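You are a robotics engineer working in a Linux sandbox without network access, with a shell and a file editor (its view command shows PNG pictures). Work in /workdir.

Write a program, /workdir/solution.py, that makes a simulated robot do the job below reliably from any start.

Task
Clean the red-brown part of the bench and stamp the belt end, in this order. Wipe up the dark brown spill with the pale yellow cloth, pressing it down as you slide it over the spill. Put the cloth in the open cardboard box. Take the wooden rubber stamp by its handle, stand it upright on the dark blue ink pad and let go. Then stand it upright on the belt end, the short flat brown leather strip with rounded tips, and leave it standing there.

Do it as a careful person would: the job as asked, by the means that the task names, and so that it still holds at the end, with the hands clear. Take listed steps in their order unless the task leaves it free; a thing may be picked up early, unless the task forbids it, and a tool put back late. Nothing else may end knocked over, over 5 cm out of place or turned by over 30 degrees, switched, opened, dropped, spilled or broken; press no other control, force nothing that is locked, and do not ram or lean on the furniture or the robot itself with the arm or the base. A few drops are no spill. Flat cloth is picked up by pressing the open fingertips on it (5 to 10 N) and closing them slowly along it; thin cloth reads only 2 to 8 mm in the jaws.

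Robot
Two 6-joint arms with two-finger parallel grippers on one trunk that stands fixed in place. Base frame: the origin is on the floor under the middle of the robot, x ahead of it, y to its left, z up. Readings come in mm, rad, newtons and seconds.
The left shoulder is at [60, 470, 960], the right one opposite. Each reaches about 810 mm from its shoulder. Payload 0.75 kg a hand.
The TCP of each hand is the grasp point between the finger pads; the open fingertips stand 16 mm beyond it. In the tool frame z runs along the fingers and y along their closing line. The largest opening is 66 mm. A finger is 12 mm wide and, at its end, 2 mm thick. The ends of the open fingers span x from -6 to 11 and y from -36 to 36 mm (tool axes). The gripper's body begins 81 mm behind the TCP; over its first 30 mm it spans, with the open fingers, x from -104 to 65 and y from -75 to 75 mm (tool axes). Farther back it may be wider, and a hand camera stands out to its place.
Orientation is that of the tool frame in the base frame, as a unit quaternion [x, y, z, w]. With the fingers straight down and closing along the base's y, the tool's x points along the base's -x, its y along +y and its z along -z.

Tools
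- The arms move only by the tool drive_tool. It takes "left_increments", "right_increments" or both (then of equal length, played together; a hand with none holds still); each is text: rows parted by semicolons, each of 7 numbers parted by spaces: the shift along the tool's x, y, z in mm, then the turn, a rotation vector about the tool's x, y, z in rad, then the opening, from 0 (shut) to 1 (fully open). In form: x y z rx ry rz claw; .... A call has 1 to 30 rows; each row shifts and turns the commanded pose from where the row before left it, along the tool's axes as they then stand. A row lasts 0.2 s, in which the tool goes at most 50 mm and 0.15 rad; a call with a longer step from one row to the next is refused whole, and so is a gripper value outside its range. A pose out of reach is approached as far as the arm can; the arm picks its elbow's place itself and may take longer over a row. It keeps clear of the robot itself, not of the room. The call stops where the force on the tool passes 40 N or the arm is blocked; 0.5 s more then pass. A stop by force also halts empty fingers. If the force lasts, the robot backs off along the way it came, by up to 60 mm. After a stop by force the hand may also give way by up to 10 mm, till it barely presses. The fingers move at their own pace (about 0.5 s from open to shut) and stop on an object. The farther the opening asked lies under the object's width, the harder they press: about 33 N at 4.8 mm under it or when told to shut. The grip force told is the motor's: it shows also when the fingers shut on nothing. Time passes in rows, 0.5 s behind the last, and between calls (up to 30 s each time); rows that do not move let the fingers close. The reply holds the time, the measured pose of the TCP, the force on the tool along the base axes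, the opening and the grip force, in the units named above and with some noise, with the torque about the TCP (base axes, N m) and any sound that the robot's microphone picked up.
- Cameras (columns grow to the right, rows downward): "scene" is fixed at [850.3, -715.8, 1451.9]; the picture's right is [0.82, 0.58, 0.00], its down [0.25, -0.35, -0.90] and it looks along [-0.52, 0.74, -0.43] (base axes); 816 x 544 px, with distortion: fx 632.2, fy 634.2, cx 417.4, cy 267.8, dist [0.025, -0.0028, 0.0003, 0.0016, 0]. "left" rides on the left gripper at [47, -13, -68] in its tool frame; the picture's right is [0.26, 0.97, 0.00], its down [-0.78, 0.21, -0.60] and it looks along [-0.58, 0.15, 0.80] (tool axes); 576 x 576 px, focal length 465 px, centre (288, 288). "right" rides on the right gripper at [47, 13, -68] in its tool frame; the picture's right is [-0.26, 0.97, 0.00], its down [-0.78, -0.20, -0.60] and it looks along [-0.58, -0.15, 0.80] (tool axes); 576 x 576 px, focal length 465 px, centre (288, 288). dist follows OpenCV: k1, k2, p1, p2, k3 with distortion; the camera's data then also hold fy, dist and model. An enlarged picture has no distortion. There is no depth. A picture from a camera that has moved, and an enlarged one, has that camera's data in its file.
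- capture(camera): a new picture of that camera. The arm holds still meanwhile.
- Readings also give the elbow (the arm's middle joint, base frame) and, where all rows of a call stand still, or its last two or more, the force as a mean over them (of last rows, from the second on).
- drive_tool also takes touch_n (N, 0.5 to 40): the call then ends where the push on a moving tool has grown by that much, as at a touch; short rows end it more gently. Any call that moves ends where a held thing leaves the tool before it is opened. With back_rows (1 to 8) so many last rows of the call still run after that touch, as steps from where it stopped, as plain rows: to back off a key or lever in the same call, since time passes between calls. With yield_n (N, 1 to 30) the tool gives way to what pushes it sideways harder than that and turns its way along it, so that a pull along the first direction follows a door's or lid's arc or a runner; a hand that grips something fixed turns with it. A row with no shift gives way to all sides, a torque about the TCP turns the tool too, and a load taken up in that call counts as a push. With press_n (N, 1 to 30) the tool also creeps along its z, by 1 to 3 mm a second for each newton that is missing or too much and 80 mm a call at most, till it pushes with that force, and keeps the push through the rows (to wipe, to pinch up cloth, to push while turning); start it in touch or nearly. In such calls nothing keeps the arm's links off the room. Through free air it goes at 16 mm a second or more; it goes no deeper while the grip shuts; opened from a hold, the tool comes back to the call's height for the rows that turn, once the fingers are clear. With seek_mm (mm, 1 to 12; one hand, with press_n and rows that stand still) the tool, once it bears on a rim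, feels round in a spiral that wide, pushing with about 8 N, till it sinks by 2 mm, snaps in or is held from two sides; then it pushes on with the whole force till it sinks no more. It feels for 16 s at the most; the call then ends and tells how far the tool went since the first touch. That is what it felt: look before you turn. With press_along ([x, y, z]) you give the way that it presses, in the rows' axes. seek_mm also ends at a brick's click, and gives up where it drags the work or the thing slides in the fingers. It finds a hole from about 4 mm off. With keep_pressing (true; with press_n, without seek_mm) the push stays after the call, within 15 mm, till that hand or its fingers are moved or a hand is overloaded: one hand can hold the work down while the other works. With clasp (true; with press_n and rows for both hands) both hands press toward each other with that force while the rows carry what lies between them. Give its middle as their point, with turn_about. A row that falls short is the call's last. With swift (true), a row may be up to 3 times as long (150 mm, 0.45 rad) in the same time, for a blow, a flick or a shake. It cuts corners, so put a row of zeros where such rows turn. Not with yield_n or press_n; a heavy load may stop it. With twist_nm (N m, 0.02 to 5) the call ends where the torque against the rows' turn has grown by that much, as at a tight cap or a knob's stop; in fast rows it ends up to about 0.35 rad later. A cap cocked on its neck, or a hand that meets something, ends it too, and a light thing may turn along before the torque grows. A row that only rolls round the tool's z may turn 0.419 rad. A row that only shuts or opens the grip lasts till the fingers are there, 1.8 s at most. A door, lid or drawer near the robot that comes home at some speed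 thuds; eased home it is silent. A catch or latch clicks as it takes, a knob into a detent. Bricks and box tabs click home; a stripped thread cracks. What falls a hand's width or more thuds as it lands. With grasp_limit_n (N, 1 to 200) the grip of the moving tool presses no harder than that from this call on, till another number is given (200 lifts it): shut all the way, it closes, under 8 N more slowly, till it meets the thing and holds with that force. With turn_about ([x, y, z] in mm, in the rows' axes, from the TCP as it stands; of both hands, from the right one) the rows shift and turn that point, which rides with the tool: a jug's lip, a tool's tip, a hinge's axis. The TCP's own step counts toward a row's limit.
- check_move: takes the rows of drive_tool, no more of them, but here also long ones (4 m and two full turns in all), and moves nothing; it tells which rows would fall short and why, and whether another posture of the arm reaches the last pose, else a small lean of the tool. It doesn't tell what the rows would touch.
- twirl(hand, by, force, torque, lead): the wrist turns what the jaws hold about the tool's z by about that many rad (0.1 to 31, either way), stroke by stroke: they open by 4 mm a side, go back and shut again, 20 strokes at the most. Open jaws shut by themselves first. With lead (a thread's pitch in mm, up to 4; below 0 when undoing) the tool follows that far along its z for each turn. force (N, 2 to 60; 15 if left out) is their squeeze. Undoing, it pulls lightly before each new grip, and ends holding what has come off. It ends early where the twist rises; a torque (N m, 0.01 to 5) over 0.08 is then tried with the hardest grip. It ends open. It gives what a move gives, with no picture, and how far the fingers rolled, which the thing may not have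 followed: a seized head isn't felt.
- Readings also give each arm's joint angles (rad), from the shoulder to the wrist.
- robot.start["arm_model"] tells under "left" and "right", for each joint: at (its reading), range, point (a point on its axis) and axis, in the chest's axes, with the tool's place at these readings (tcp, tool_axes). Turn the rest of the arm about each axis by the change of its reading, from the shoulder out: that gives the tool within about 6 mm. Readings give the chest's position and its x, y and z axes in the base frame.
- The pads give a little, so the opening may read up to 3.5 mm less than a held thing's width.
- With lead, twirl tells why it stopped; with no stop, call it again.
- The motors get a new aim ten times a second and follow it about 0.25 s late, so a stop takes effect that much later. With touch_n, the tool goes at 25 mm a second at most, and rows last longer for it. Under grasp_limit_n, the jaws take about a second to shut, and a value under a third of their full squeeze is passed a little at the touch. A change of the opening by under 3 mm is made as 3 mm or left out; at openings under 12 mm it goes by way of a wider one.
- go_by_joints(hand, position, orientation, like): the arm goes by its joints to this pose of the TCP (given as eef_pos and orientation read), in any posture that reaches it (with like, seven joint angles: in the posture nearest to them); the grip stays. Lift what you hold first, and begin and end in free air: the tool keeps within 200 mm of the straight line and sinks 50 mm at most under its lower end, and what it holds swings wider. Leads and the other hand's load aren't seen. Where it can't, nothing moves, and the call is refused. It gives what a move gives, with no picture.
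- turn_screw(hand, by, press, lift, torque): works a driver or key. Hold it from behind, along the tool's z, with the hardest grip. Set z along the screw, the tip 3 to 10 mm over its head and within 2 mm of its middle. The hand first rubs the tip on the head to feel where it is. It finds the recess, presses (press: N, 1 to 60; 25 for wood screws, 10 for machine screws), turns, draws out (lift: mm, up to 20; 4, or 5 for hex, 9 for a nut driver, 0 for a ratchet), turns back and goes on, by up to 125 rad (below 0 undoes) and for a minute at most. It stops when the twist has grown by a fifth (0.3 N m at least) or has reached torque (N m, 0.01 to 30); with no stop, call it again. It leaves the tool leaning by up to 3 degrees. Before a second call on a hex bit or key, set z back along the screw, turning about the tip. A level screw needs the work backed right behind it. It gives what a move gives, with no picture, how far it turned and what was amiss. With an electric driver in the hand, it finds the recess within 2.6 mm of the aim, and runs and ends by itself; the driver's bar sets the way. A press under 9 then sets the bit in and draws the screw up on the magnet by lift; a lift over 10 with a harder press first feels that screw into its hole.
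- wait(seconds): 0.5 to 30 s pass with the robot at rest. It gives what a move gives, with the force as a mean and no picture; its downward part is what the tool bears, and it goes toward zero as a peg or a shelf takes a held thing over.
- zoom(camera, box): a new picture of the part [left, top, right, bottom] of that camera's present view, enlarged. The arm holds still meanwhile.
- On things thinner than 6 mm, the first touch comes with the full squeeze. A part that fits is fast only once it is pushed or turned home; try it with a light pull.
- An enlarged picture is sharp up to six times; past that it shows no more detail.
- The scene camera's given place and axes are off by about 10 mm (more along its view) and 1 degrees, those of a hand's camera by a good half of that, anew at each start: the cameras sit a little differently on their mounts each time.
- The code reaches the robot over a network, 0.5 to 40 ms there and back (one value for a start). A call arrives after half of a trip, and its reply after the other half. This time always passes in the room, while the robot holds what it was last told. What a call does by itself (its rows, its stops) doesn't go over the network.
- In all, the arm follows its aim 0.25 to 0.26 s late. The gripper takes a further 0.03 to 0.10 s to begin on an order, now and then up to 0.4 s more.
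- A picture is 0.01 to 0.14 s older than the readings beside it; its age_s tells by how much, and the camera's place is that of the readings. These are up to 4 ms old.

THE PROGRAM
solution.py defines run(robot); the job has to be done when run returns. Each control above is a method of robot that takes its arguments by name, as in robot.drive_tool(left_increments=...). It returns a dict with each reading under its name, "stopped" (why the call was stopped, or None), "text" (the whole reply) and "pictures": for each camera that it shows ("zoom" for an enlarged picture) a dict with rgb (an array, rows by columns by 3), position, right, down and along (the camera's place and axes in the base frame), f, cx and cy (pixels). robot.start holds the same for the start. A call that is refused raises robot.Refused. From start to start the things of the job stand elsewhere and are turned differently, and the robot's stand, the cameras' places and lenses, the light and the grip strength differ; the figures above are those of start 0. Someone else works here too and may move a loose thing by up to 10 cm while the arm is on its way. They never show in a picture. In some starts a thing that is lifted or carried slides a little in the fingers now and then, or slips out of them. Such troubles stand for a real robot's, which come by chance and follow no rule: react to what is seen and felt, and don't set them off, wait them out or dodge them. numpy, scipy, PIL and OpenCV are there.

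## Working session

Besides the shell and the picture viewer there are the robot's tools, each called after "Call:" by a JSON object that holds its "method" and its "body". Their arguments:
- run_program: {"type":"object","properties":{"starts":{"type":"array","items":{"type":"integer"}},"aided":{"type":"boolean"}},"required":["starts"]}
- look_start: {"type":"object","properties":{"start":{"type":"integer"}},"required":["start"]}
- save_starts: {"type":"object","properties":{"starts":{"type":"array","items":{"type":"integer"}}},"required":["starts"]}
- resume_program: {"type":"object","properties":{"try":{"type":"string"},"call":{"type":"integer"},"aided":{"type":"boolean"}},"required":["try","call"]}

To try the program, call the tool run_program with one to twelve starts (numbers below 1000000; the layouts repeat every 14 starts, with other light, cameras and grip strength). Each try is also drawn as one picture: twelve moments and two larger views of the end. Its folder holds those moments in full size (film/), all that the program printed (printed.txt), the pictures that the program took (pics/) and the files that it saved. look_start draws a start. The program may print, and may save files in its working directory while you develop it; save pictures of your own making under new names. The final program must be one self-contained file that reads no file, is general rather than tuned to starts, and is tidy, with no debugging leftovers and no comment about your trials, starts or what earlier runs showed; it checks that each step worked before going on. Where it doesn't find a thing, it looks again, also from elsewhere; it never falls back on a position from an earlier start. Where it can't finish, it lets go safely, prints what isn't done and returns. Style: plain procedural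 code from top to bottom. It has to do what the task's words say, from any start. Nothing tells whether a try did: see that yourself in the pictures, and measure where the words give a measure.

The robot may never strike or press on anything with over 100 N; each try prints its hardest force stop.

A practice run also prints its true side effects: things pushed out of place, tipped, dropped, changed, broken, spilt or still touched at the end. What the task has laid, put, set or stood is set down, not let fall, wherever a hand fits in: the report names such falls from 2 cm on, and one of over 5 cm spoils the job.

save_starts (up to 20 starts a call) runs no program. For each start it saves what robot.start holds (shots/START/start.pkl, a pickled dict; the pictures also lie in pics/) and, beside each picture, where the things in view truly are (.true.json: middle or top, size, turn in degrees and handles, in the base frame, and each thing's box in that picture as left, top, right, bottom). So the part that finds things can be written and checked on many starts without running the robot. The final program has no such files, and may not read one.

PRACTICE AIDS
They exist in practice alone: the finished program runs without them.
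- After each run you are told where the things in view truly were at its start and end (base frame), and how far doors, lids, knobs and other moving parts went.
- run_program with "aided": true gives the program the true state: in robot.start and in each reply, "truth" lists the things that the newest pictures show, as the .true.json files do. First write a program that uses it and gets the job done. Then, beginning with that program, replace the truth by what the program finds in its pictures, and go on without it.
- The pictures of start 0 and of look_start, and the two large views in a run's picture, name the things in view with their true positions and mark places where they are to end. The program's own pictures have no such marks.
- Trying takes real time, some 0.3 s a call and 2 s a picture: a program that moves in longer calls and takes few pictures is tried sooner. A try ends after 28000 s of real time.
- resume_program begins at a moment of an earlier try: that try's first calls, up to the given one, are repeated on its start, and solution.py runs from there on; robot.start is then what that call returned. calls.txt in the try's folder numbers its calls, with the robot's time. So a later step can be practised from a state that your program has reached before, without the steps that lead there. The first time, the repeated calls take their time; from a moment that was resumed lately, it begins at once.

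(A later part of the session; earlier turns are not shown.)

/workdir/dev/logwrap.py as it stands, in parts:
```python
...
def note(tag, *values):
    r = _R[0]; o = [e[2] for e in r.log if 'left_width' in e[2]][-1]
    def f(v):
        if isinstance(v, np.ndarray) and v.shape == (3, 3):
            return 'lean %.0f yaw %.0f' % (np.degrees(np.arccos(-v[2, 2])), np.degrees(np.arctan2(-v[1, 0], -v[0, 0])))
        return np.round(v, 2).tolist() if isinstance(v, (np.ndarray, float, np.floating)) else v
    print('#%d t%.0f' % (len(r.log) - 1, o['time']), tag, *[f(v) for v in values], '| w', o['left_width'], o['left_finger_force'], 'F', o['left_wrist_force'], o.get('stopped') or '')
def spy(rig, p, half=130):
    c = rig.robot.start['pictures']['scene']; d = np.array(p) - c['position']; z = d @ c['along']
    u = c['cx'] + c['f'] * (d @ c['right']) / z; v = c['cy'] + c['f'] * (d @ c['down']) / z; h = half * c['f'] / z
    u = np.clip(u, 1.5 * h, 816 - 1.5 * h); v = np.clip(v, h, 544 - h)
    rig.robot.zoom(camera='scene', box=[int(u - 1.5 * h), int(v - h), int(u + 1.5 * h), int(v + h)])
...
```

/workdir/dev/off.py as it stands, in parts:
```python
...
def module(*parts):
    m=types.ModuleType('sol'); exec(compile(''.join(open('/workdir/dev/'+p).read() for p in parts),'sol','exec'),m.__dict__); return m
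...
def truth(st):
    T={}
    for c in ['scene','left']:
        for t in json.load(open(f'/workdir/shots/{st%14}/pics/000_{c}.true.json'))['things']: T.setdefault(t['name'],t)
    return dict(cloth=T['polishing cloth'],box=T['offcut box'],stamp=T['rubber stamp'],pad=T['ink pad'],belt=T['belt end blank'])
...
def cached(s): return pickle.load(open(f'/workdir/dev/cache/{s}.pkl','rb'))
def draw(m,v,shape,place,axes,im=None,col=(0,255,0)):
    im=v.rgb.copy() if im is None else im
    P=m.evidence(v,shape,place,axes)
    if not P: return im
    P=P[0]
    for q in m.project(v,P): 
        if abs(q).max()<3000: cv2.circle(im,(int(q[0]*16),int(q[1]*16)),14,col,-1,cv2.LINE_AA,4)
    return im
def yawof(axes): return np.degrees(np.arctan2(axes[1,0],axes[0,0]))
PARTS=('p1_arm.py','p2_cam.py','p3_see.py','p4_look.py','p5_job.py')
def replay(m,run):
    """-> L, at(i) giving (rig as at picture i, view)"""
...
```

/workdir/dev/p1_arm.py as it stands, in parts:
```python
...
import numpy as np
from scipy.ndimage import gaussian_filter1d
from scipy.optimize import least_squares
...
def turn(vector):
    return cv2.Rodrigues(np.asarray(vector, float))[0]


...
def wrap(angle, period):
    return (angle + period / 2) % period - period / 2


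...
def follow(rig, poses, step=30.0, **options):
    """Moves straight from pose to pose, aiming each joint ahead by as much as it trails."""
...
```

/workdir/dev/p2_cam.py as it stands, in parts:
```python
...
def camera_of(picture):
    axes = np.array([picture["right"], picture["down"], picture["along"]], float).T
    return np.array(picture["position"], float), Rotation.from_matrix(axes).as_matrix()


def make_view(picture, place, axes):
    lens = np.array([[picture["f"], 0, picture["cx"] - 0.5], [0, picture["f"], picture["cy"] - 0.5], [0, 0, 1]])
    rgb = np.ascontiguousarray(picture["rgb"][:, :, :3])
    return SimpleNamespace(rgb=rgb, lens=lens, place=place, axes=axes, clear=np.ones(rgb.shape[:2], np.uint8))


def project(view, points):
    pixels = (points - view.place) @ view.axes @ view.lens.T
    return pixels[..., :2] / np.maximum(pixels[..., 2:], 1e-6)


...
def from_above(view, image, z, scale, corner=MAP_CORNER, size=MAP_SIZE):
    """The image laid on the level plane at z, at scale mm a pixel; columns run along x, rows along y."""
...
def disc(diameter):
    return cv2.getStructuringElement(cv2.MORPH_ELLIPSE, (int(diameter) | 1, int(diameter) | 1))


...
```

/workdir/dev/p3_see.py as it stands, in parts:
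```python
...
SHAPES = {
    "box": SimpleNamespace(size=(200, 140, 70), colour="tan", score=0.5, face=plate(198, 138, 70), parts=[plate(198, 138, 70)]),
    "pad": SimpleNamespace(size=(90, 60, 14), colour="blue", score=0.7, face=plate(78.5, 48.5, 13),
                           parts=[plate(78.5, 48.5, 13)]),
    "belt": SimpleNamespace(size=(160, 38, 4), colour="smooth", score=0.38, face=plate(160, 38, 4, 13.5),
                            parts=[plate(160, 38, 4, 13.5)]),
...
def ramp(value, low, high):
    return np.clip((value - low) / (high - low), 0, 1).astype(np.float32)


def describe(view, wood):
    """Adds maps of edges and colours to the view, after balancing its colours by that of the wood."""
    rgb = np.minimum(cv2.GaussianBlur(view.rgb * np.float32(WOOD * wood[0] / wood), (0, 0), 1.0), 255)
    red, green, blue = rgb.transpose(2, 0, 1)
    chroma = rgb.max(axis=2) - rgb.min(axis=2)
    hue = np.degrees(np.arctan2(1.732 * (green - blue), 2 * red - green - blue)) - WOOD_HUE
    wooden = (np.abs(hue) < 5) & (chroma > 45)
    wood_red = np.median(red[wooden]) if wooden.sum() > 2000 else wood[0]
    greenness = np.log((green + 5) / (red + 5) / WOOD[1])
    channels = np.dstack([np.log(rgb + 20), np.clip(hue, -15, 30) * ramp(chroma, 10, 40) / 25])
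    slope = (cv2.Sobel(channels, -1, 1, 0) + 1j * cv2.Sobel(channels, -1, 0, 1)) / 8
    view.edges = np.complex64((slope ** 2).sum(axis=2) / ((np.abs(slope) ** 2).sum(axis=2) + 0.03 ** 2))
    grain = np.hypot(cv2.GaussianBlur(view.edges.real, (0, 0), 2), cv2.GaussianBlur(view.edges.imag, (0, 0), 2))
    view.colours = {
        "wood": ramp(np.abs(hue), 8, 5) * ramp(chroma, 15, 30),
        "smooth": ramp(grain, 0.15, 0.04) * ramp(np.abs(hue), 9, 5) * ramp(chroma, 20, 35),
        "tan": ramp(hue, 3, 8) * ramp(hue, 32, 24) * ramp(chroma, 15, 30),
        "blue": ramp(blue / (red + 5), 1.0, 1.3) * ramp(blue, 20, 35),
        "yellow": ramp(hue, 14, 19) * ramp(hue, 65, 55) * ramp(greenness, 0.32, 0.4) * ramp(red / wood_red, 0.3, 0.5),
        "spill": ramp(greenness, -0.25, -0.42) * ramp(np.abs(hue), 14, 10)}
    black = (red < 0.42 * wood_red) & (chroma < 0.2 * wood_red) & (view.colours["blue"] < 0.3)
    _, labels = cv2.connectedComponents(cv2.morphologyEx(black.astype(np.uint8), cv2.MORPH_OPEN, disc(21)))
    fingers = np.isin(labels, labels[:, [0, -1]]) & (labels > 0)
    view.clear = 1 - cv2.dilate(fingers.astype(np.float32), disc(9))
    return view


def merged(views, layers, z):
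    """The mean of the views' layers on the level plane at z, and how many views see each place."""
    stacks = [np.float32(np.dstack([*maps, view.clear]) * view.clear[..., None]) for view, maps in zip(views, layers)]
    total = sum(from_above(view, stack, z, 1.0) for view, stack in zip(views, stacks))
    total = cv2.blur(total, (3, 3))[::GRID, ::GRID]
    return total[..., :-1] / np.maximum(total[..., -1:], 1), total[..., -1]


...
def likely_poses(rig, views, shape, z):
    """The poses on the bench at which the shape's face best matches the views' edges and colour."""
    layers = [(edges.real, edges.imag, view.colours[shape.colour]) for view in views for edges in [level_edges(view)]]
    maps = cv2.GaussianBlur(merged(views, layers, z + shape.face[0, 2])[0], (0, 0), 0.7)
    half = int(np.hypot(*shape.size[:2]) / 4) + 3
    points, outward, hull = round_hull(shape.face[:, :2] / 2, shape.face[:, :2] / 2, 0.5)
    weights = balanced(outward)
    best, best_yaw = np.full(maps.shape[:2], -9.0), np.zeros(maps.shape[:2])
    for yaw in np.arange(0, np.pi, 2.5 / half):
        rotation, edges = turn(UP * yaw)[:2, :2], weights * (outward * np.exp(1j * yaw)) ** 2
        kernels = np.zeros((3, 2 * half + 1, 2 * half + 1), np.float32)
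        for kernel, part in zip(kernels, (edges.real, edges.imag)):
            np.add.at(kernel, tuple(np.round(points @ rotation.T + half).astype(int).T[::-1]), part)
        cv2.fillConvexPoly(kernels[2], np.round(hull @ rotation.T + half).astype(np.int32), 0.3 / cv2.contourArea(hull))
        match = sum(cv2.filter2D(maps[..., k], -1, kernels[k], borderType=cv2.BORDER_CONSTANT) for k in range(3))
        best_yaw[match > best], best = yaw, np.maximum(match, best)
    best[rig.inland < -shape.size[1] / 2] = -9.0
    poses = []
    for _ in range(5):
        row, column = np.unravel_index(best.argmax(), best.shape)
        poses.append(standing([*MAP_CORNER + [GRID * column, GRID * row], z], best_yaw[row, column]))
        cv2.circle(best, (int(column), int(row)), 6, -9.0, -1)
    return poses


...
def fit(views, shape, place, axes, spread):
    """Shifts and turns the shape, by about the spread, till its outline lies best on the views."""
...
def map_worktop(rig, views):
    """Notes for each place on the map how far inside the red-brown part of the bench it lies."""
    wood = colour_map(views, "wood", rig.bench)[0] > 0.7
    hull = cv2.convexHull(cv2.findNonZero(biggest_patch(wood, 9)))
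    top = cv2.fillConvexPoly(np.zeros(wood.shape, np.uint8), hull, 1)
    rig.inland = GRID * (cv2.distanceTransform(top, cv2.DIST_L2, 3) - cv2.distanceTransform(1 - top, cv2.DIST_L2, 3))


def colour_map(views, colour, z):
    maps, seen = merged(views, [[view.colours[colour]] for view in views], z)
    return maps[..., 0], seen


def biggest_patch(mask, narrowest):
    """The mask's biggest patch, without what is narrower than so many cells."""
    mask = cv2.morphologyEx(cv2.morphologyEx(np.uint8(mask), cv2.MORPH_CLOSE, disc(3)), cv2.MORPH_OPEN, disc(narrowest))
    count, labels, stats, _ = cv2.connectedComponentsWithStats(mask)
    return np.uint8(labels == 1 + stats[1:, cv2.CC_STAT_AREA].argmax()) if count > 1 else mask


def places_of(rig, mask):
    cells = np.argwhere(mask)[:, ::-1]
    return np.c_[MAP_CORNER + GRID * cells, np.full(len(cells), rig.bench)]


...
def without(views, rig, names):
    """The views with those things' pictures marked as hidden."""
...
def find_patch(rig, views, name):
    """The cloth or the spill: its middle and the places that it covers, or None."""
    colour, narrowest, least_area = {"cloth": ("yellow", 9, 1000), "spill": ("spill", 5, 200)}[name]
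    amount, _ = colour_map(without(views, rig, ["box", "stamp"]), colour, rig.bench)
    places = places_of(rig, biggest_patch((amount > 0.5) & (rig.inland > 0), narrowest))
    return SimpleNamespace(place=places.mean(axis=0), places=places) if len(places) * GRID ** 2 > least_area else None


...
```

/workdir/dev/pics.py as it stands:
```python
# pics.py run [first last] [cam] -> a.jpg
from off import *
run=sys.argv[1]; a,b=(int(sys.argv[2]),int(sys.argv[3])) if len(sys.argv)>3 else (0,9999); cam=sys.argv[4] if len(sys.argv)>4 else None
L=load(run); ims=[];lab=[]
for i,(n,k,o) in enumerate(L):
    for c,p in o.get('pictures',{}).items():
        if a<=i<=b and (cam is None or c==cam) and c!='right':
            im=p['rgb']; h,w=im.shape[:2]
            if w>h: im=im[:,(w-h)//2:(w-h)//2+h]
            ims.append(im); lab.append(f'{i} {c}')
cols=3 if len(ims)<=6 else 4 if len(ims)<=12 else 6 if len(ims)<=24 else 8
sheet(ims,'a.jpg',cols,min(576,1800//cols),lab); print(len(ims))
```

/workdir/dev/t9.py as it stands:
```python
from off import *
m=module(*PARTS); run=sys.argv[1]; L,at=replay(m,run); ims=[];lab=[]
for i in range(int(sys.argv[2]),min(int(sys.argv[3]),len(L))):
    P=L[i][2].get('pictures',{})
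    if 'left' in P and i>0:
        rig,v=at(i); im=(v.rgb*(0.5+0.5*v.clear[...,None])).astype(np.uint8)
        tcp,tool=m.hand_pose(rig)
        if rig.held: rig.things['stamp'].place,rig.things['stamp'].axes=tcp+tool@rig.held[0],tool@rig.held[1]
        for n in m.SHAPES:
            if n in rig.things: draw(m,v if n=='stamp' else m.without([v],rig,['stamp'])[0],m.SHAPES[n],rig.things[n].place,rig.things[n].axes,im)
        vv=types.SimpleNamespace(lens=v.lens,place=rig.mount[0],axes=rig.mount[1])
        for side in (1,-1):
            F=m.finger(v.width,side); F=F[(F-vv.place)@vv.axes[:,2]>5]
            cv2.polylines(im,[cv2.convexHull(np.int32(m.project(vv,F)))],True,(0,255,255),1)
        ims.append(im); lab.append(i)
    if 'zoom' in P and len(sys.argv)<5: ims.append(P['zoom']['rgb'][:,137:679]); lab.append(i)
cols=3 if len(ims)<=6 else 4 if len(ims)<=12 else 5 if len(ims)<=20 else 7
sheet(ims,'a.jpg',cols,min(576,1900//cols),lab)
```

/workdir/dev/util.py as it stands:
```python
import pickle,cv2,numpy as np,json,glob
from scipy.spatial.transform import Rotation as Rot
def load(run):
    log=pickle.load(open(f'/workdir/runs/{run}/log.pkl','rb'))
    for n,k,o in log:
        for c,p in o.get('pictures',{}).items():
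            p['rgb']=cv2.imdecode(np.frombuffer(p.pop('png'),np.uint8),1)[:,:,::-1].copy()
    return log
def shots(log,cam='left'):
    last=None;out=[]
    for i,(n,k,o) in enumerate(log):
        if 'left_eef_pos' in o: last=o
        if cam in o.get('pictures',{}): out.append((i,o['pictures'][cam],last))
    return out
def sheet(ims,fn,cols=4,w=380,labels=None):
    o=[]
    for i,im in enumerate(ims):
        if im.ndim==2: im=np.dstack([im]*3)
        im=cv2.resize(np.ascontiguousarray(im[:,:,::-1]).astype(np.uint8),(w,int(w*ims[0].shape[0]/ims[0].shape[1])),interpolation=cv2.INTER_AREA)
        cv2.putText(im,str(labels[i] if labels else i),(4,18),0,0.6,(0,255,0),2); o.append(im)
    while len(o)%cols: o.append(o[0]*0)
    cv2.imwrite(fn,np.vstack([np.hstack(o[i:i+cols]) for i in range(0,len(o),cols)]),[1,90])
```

View /workdir/dev/a.jpg

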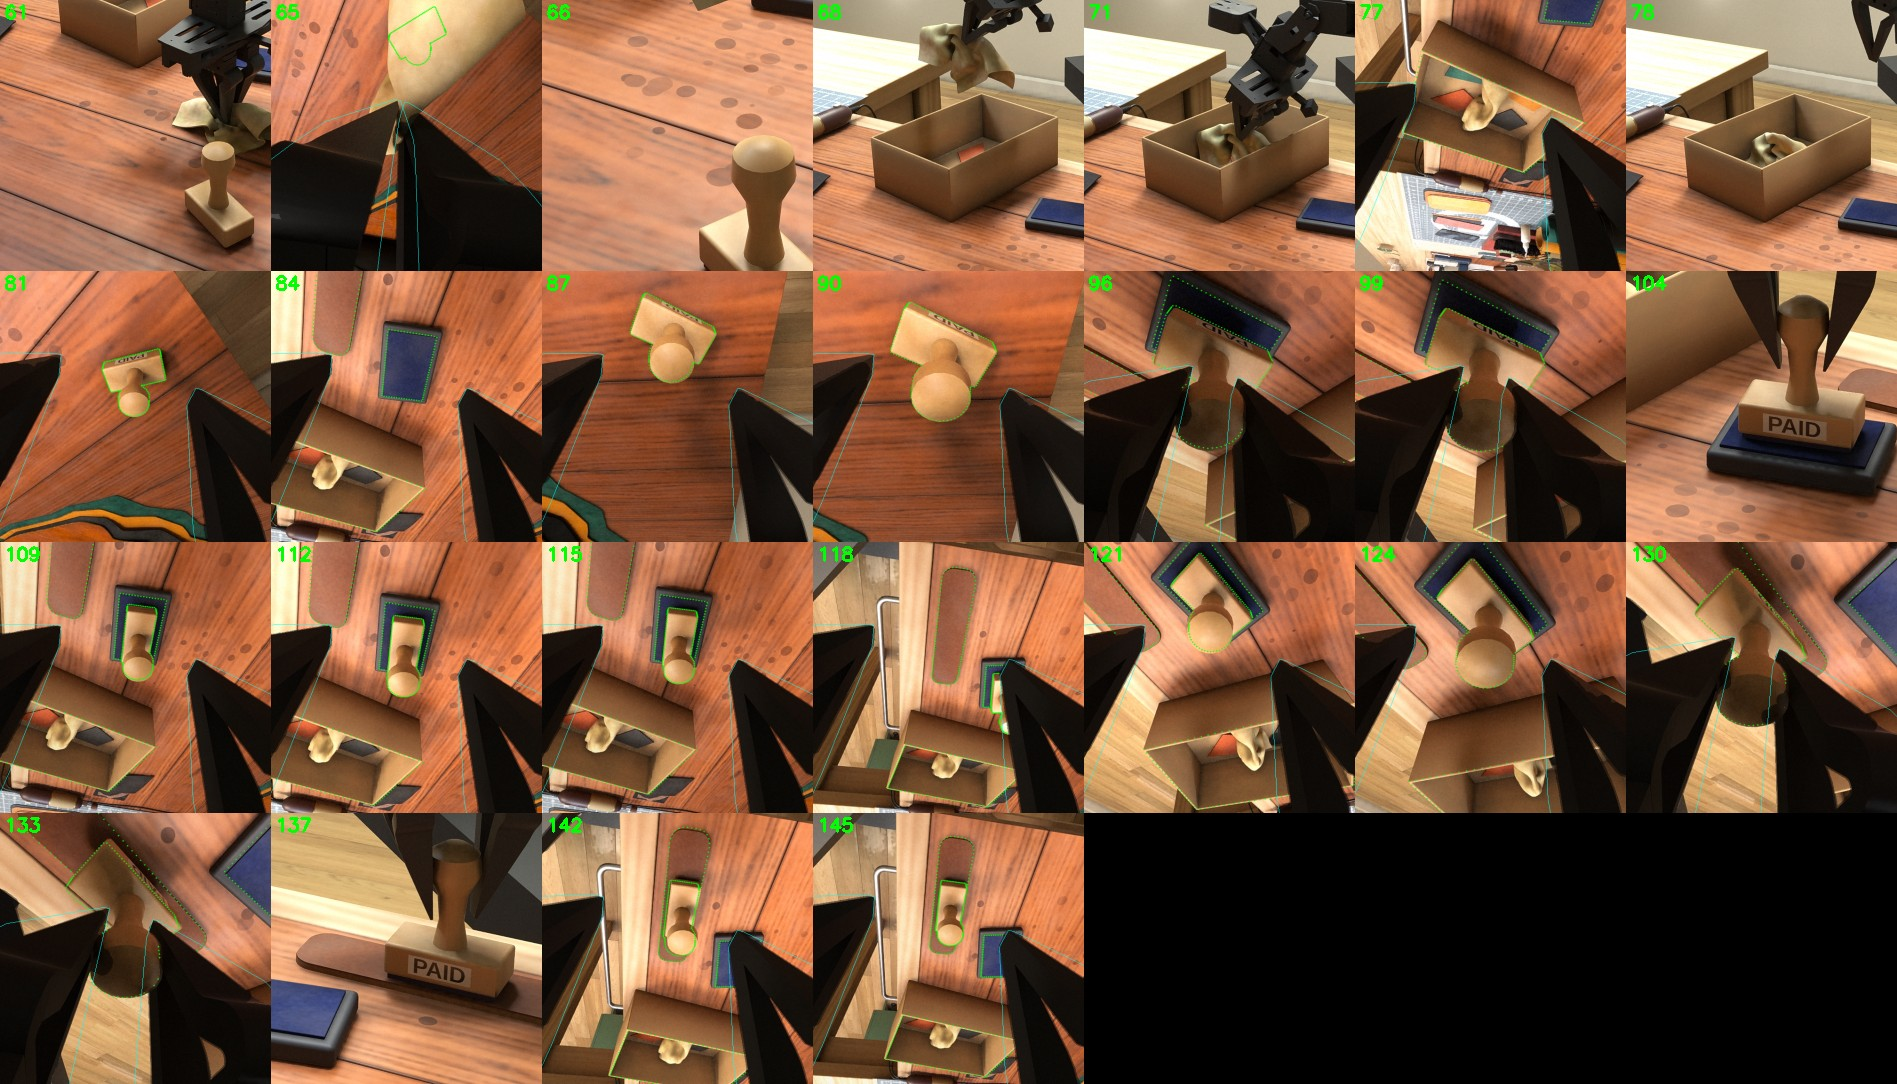

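```bash
cd /workdir/dev
python - <<'E'
s=open('p3_see.py').read()
s=s.replace('''        match = sum(cv2.filter2D(maps[..., k], -1, kernels[k], borderType=cv2.BORDER_CONSTANT) for k in range(3))
''','''        *outline, colour = [cv2.filter2D(maps[..., k], -1, kernels[k], borderType=cv2.BORDER_CONSTANT) for k in range(3)]
        match = (sum(outline) + 0.3 * colour) * ramp(colour, 0, 0.4)
''').replace("0.3 / cv2.contourArea(hull)","1 / cv2.contourArea(hull)").replace("best[rig.inland < -shape.size[1] / 2] = -9.0","best[rig.inland < -45] = -9.0")
s=s.replace('''    wood = colour_map(views, "wood", rig.bench)[0] > 0.7
    hull = cv2.convexHull(cv2.findNonZero(biggest_patch(wood, 9)))
''','''    wood = np.uint8(colour_map(views, "wood", rig.bench) > 0.45)
    hull = cv2.convexHull(cv2.findNonZero(cv2.morphologyEx(wood, cv2.MORPH_OPEN, disc(15))))
''')
s=s.replace('''    maps, seen = merged(views, [[view.colours[colour]] for view in views], z)
    return maps[..., 0], seen
''','''    return merged(views, [[view.colours[colour]] for view in views], z)[..., 0]
''')
s=s.replace('''on the level plane at z, and how many views see each place."""''','''on the level plane at z; it is 0 where no view shows the plane."""''')
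s=s.replace("    return total[..., :-1] / np.maximum(total[..., -1:], 1), total[..., -1]","    return total[..., :-1] / np.maximum(total[..., -1:], 1)")
s=s.replace("z + shape.face[0, 2])[0], (0, 0), 0.7)","z + shape.face[0, 2]), (0, 0), 0.7)")
s=s.replace("    amount, _ = colour_map(","    amount = colour_map(")
s=s.replace('''def describe(view, wood):''','''def against_wood(layer, wooden):
    """The layer less what it is on the wood round about."""
    coarse = np.where(wooden, layer, np.median(layer[wooden]) if wooden.any() else 0)[8::16, 8::16]
    return layer - cv2.resize(median_filter(coarse, 13), layer.shape[::-1])


def describe(view, wood):''')
s=s.replace('''    channels = np.dstack''','''    tinge = [against_wood(np.log((channel + 5) / (red + 5)), wooden) for channel in (green, blue)]
    channels = np.dstack''')
s=s.replace('''        "spill": ramp(greenness, -0.25, -0.42) * ramp(np.abs(hue), 14, 10)}''','''        "spill": ramp(greenness, -0.25, -0.42) * ramp(np.abs(hue), 14, 10),
        "trace": ramp(tinge[0], -0.08, -0.15) * ramp(tinge[1], -0.22, -0.38) * ramp(np.abs(hue), 14, 10),
        "reddish": ramp(np.abs(hue), 20, 14) * ramp(chroma, 10, 20)}''')
open('p3_see.py','w').write(s)
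s=open('p1_arm.py').read()
s=s.replace("import gaussian_filter1d","import gaussian_filter1d, median_filter")
open('p1_arm.py','w').write(s)
E
cat > t10.py <<'E'
from off import *
m=module(*PARTS); ims=[]
def crop(rig,v,c):
    a=m.from_above(v,v.rgb,rig.bench,1.0,c[:2]-90,np.array([180.,180.])); t=m.from_above(v,v.colours['trace']*v.clear,rig.bench,1.0,c[:2]-90,np.array([180.,180.])); s=m.from_above(v,v.colours['spill']*v.clear,rig.bench,1.0,c[:2]-90,np.array([180.,180.]))
    return np.vstack([a,np.uint8(255*np.dstack([t,t,s]))])
for s in range(15,29):
    rig,V,sc=cached(s); T=truth(s); c=np.array(T['cloth']['centre'])+[-168,-39,0]
    for k in (1,5): V[k].width=66; ims.append(crop(rig,m.describe(V[k],rig.wood),c))
L,at=replay(m,'011_start4')
for i in (24,50,65,84): rig,v=at(i); ims.append(crop(rig,v,rig.things['spill'].place))
sheet(ims,'a.jpg',11,170)
E
python t10.py
```

```text
(no output)
```

View /workdir/dev/a.jpg

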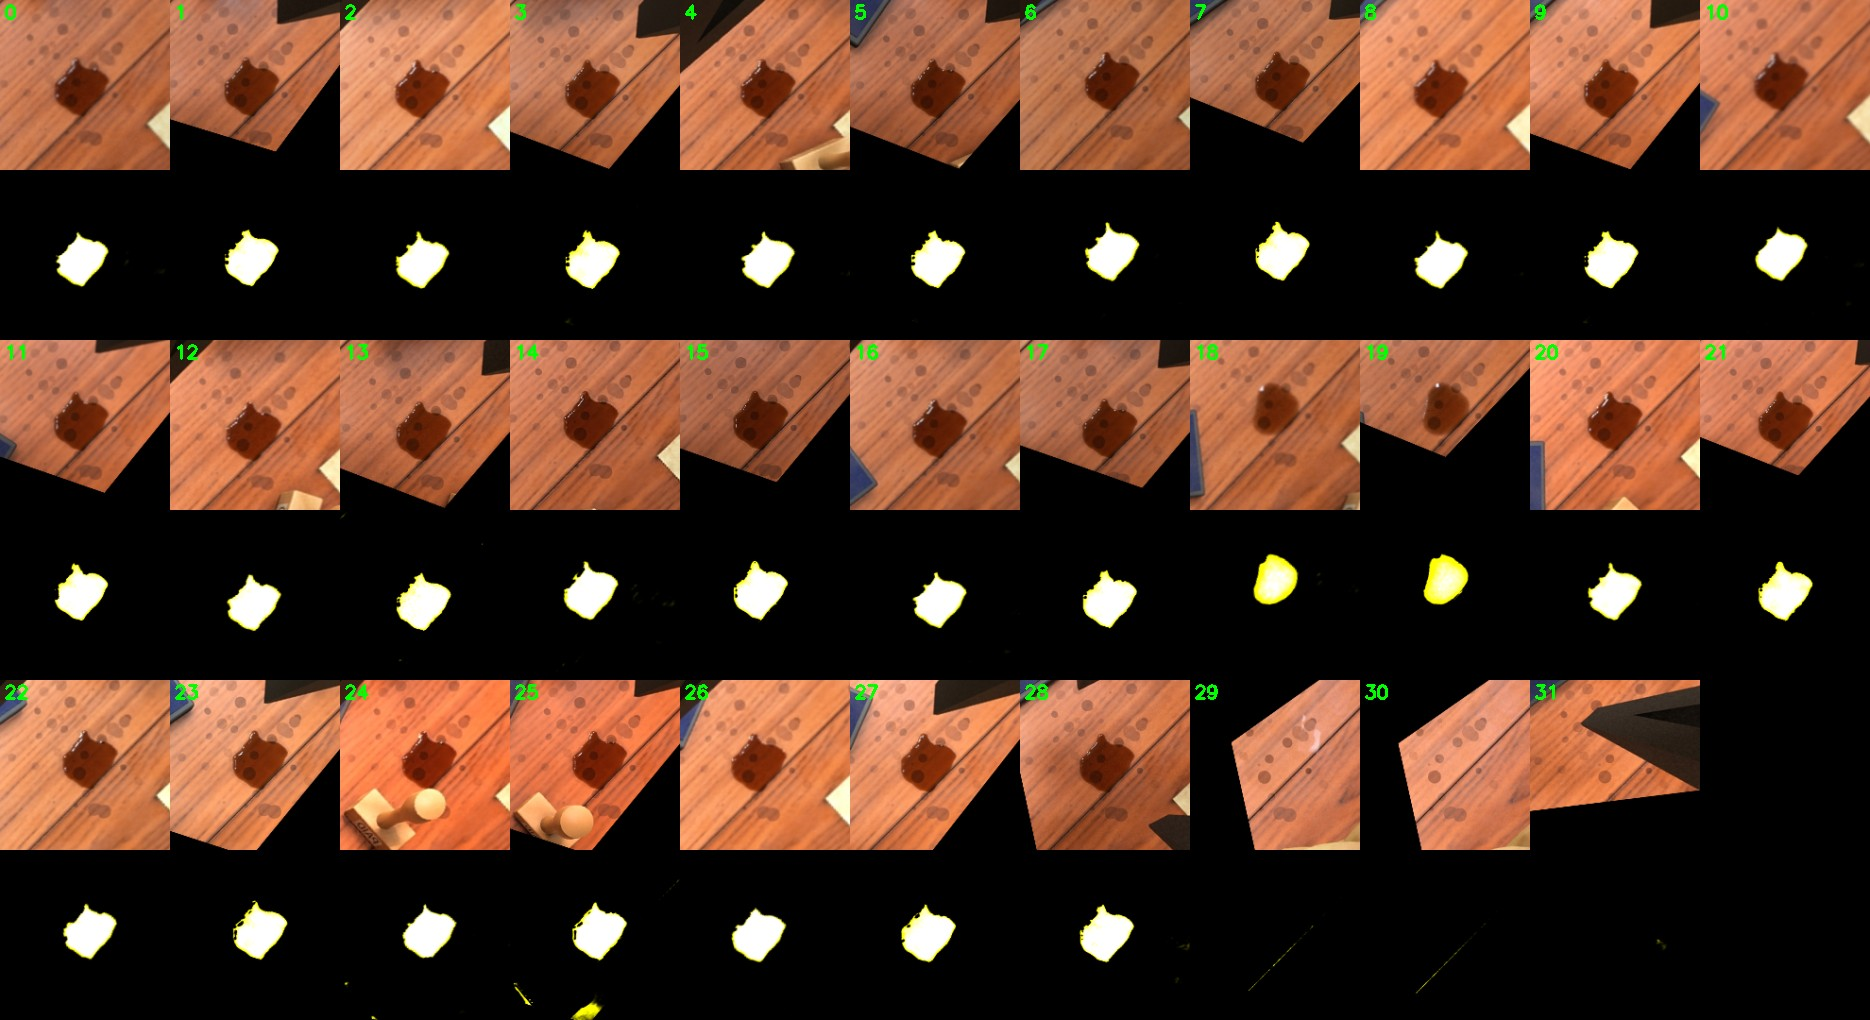

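```bash
cd /workdir/dev && cat > t11.py <<'E'
from off import *
m=module(*PARTS); ims=[]
for s in range(15,29):
    rig,V,sc=cached(s); V=[m.describe(v,rig.wood) for v in V[:8]]; m.map_worktop(rig,V); T=truth(s)
    for n in ('stamp','box'): rig.things[n]=types.SimpleNamespace(place=np.r_[T[n]['centre'][:2],rig.bench],axes=m.turn([0,0,np.radians(T[n]['yaw'])]))
    W=m.without(V,rig,['box','stamp'])
    t=m.colour_map(W,'trace',rig.bench); a=m.colour_map(W,'spill',rig.bench); y=m.colour_map(V,'yellow',rig.bench)
    im=np.uint8(255*np.dstack([t,y,a]).clip(0,1)).copy(); cv2.drawContours(im,cv2.findContours(np.uint8(rig.inland>0),0,1)[0],-1,(255,255,255),1); ims.append(im)
sheet(ims,'a.jpg',5,370)
E
python t11.py
```

```text
(no output)
```

View /workdir/dev/a.jpg

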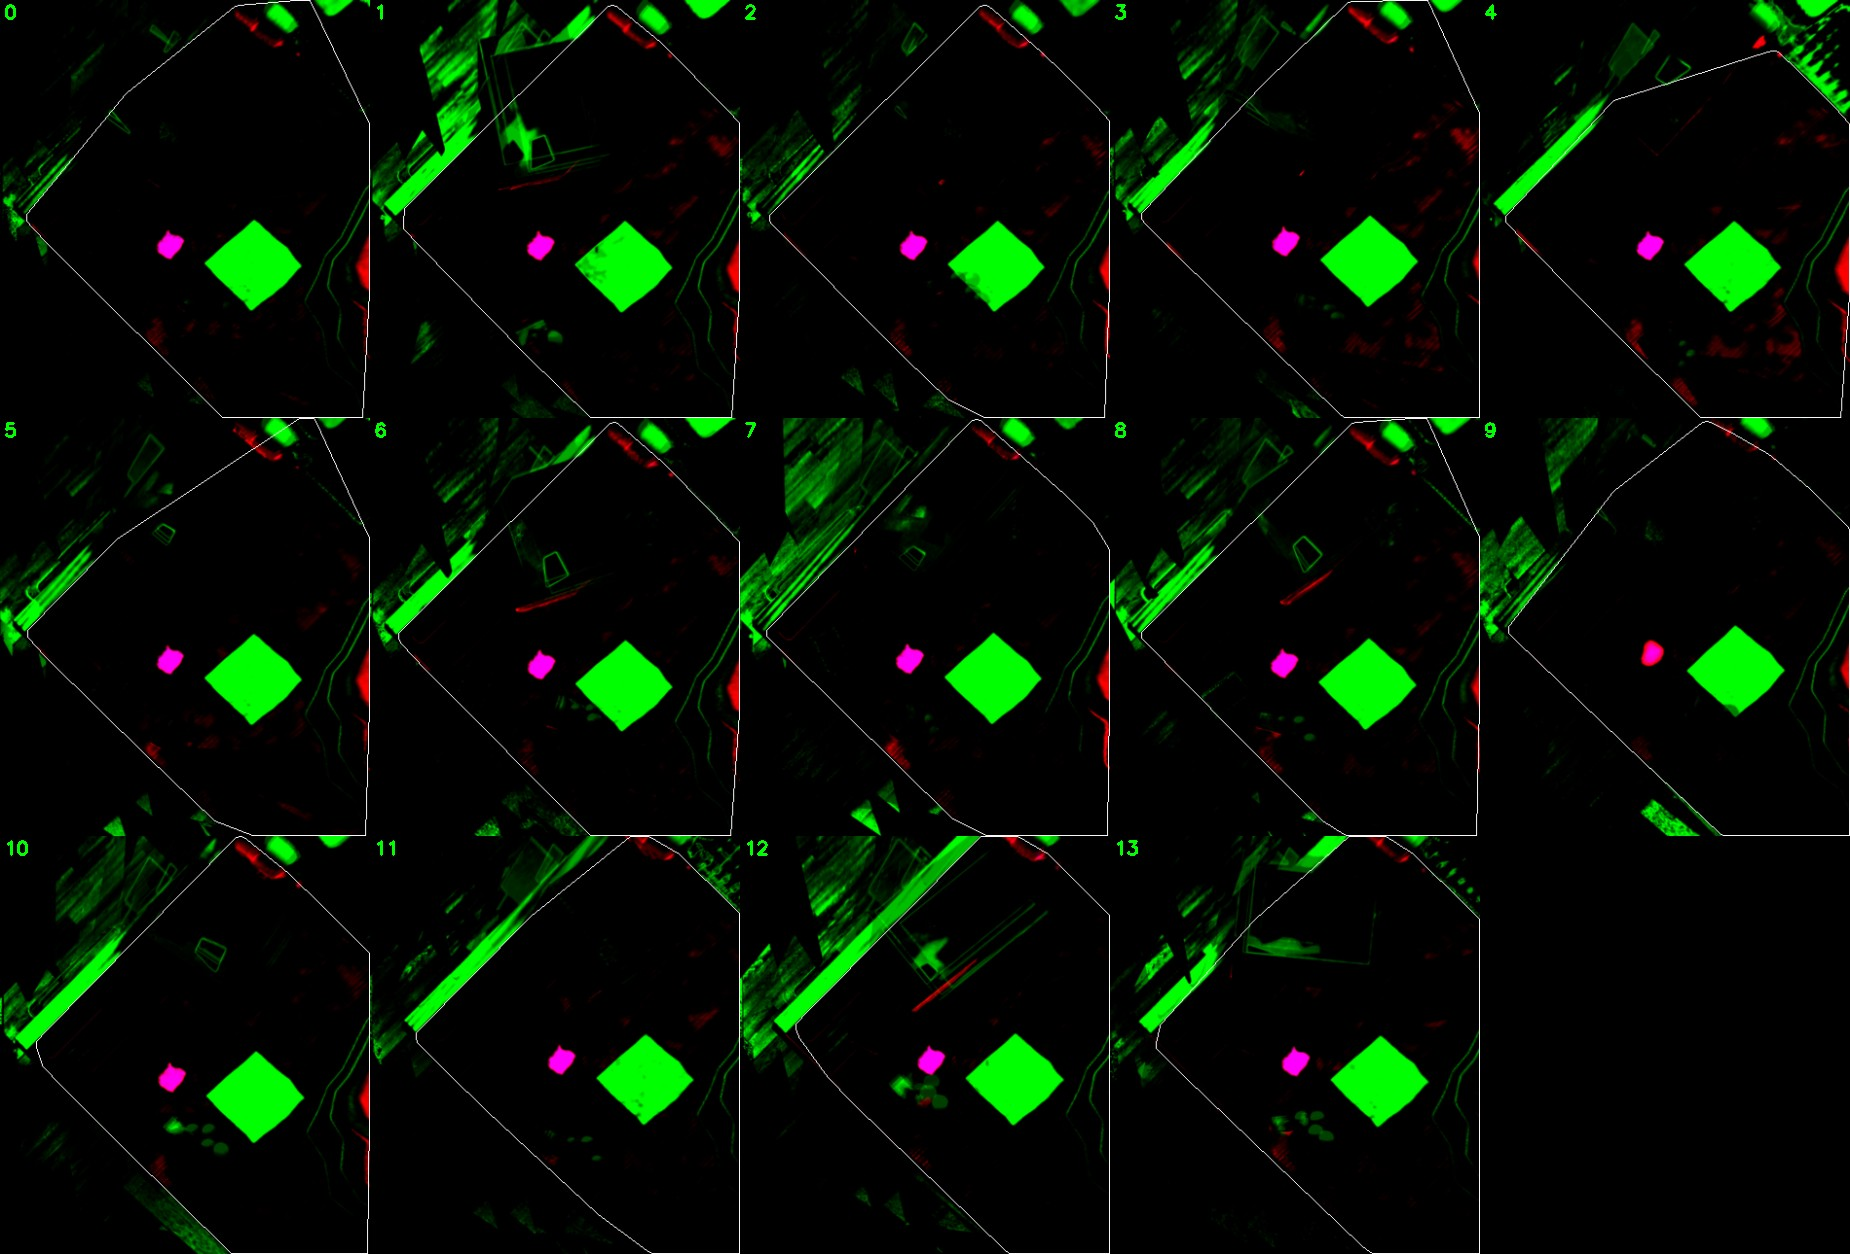

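```bash
cd /workdir/dev && cat > t12.py <<'E'
from off import *
m=module(*PARTS); ims=[]
for s in range(15,29):
    rig,V,sc=cached(s); V=[m.describe(v,rig.wood) for v in V[:8]]; m.map_worktop(rig,V); T=truth(s)
    v=m.make_view(sc,*m.camera_of(sc))
    px=m.project(v,m.places_of(rig,rig.inland>30)[::20]); px=px[(px>0).all(1)&(px<[815,543]).all(1)].astype(int)
    wood=np.median(v.rgb[px[:,1],px[:,0]],axis=0); m.describe(v,wood)
    sh=m.SHAPES['box']; c=np.r_[T['box']['centre'][:2],rig.bench]; o=[]
    im=v.rgb.copy()
    for k,(p,a) in enumerate(m.likely_poses(rig,[v],sh,rig.bench)):
        f=m.fit([v],sh,p,a,np.array([2.5,2.5,0,0,0,.02])); o.append('%s %.0f s%.2f c%.2f v%.2f'%((f.place-c)[:2].round(0),m.wrap(yawof(f.axes)-T['box']['yaw'],180),f.score,f.colour,f.seen))
        if k==0: draw(m,v,sh,f.place,f.axes,im)
    print(s,wood,' | '.join(o)); ims.append(im)
sheet(ims,'a.jpg',4,480)
E
python t12.py
```

```text
15 [133.  76.  47.] [-18.  17.] 1 s0.65 c1.00 v1.00 | [29.  9.] -88 s0.46 c0.92 v1.00 | [-15.  15.] 4 s0.65 c1.00 v1.00 | [-17.  17.] 2 s0.66 c1.00 v1.00 | [  7. -19.] -2 s0.23 c0.92 v1.00
16 [175. 106.  74.] [-2. 24.] -0 s0.55 c1.00 v1.00 | [13. 16.] -3 s0.34 c0.92 v1.00 | [-3. 20.] -0 s0.52 c1.00 v1.00 | [ 306. -167.] -29 s0.54 c0.78 v1.00 | [ 311. -171.] -30 s0.60 c0.73 v1.00
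17 [145.  85.  54.] [ 5. -2.] -1 s0.71 c0.83 v1.00 | [ 2. -1.] -0 s0.69 c0.83 v1.00 | [ 19. -23.] -1 s0.34 c0.92 v1.00 | [ 30. -35.] -2 s0.35 c0.92 v1.00 | [ 6. -2.] 0 s0.67 c0.83 v1.00
18 [136.  79.  48.] [-111.   56.] -4 s0.44 c0.98 v1.00 | [-98.  65.] 0 s0.38 c0.99 v1.00 | [-99.  54.] 8 s0.25 c0.98 v1.00 | [-144.   68.] -85 s0.37 c0.95 v1.00 | [-105.   42.] 1 s0.51 c0.97 v1.00
19 [162.  89.  52.] [-1. -1.] 0 s0.71 c0.88 v1.00 | [-1. -0.] -1 s0.67 c0.89 v1.00 | [ 41. -46.] 1 s0.52 c0.79 v1.00 | [ 28. -32.] 0 s0.49 c0.99 v1.00 | [ 48. -55.] 0 s0.54 c0.83 v1.00
20 [142.  88.  61.] [ -9. -11.] -1 s0.67 c0.93 v0.70 | [-2. -4.] -2 s0.62 c0.94 v0.73 | [-7. -5.] -6 s0.52 c0.95 v0.72 | [ 1. -1.] -4 s0.56 c0.93 v0.78 | [  2. -13.] -9 s0.36 c0.95 v0.95
21 [130.  81.  62.] [-10. -88.] -0 s0.53 c0.98 v1.00 | [-23. -79.] 7 s0.51 c0.99 v1.00 | [ -6. -78.] -0 s0.48 c0.96 v1.00 | [  1. -66.] 1 s0.44 c0.99 v1.00 | [-10. -91.] 0 s0.54 c0.97 v1.00
22 [157.  89.  57.] [-23. -26.] 0 s0.69 c0.83 v1.00 | [-23. -27.] -0 s0.70 c0.83 v1.00 | [-22. -68.] -89 s0.50 c1.00 v1.00 | [-66. -19.] -89 s0.51 c0.92 v1.00 | [  4. -95.] -88 s0.45 c1.00 v1.00
23 [166.  92.  55.] [-0.  3.] -1 s0.74 c0.83 v1.00 | [  6. -38.] 88 s0.44 c0.99 v1.00 | [0. 4.] -1 s0.74 c0.83 v1.00 | [1. 3.] -2 s0.72 c0.83 v1.00 | [-2.  2.] -1 s0.72 c0.83 v1.00
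24 [152.  96.  70.] [ 18. -11.] 1 s0.72 c0.70 v0.84 | [ 110. -154.] -87 s0.31 c1.00 v1.00 | [  91. -131.] 2 s0.44 c1.00 v1.00 | [18. -9.] 0 s0.70 c0.71 v0.86 | [ 101. -146.] -79 s0.37 c0.99 v1.00
25 [153.  83.  48.] [ -2. -12.] -0 s0.75 c1.00 v1.00 | [ -9. -55.] 89 s0.44 c0.92 v1.00 | [ 42. -19.] -89 s0.51 c0.92 v1.00 | [ -1. -14.] -1 s0.72 c1.00 v1.00 | [-33. -33.] -2 s0.40 c0.83 v1.00
26 [148.  96.  62.] [ -2. -32.] -3 s0.55 c0.79 v1.00 | [  9. -19.] -3 s0.56 c0.86 v1.00 | [ -5. -33.] -5 s0.53 c0.79 v1.00 | [ 11. -60.] 86 s0.37 c0.78 v1.00 | [-16. -47.] -6 s0.36 c0.83 v1.00
27 [165.  89.  56.] [-6.  1.] 0 s0.59 c1.00 v1.00 | [-10.  -4.] 0 s0.55 c1.00 v1.00 | [-6.  2.] 0 s0.59 c1.00 v1.00 | [ 170. -101.] -6 s0.42 c0.50 v1.00 | [ 193. -124.] -4 s0.28 c0.29 v1.00
28 [155.  97.  74.] [-16.  -6.] -4 s0.58 c0.99 v1.00 | [-17.  10.] -3 s0.58 c1.00 v1.00 | [-17.  -6.] -5 s0.58 c0.99 v1.00 | [-17.  12.] -1 s0.57 c1.00 v1.00 | [-20. 140.] -10 s0.47 c0.57 v1.00
```

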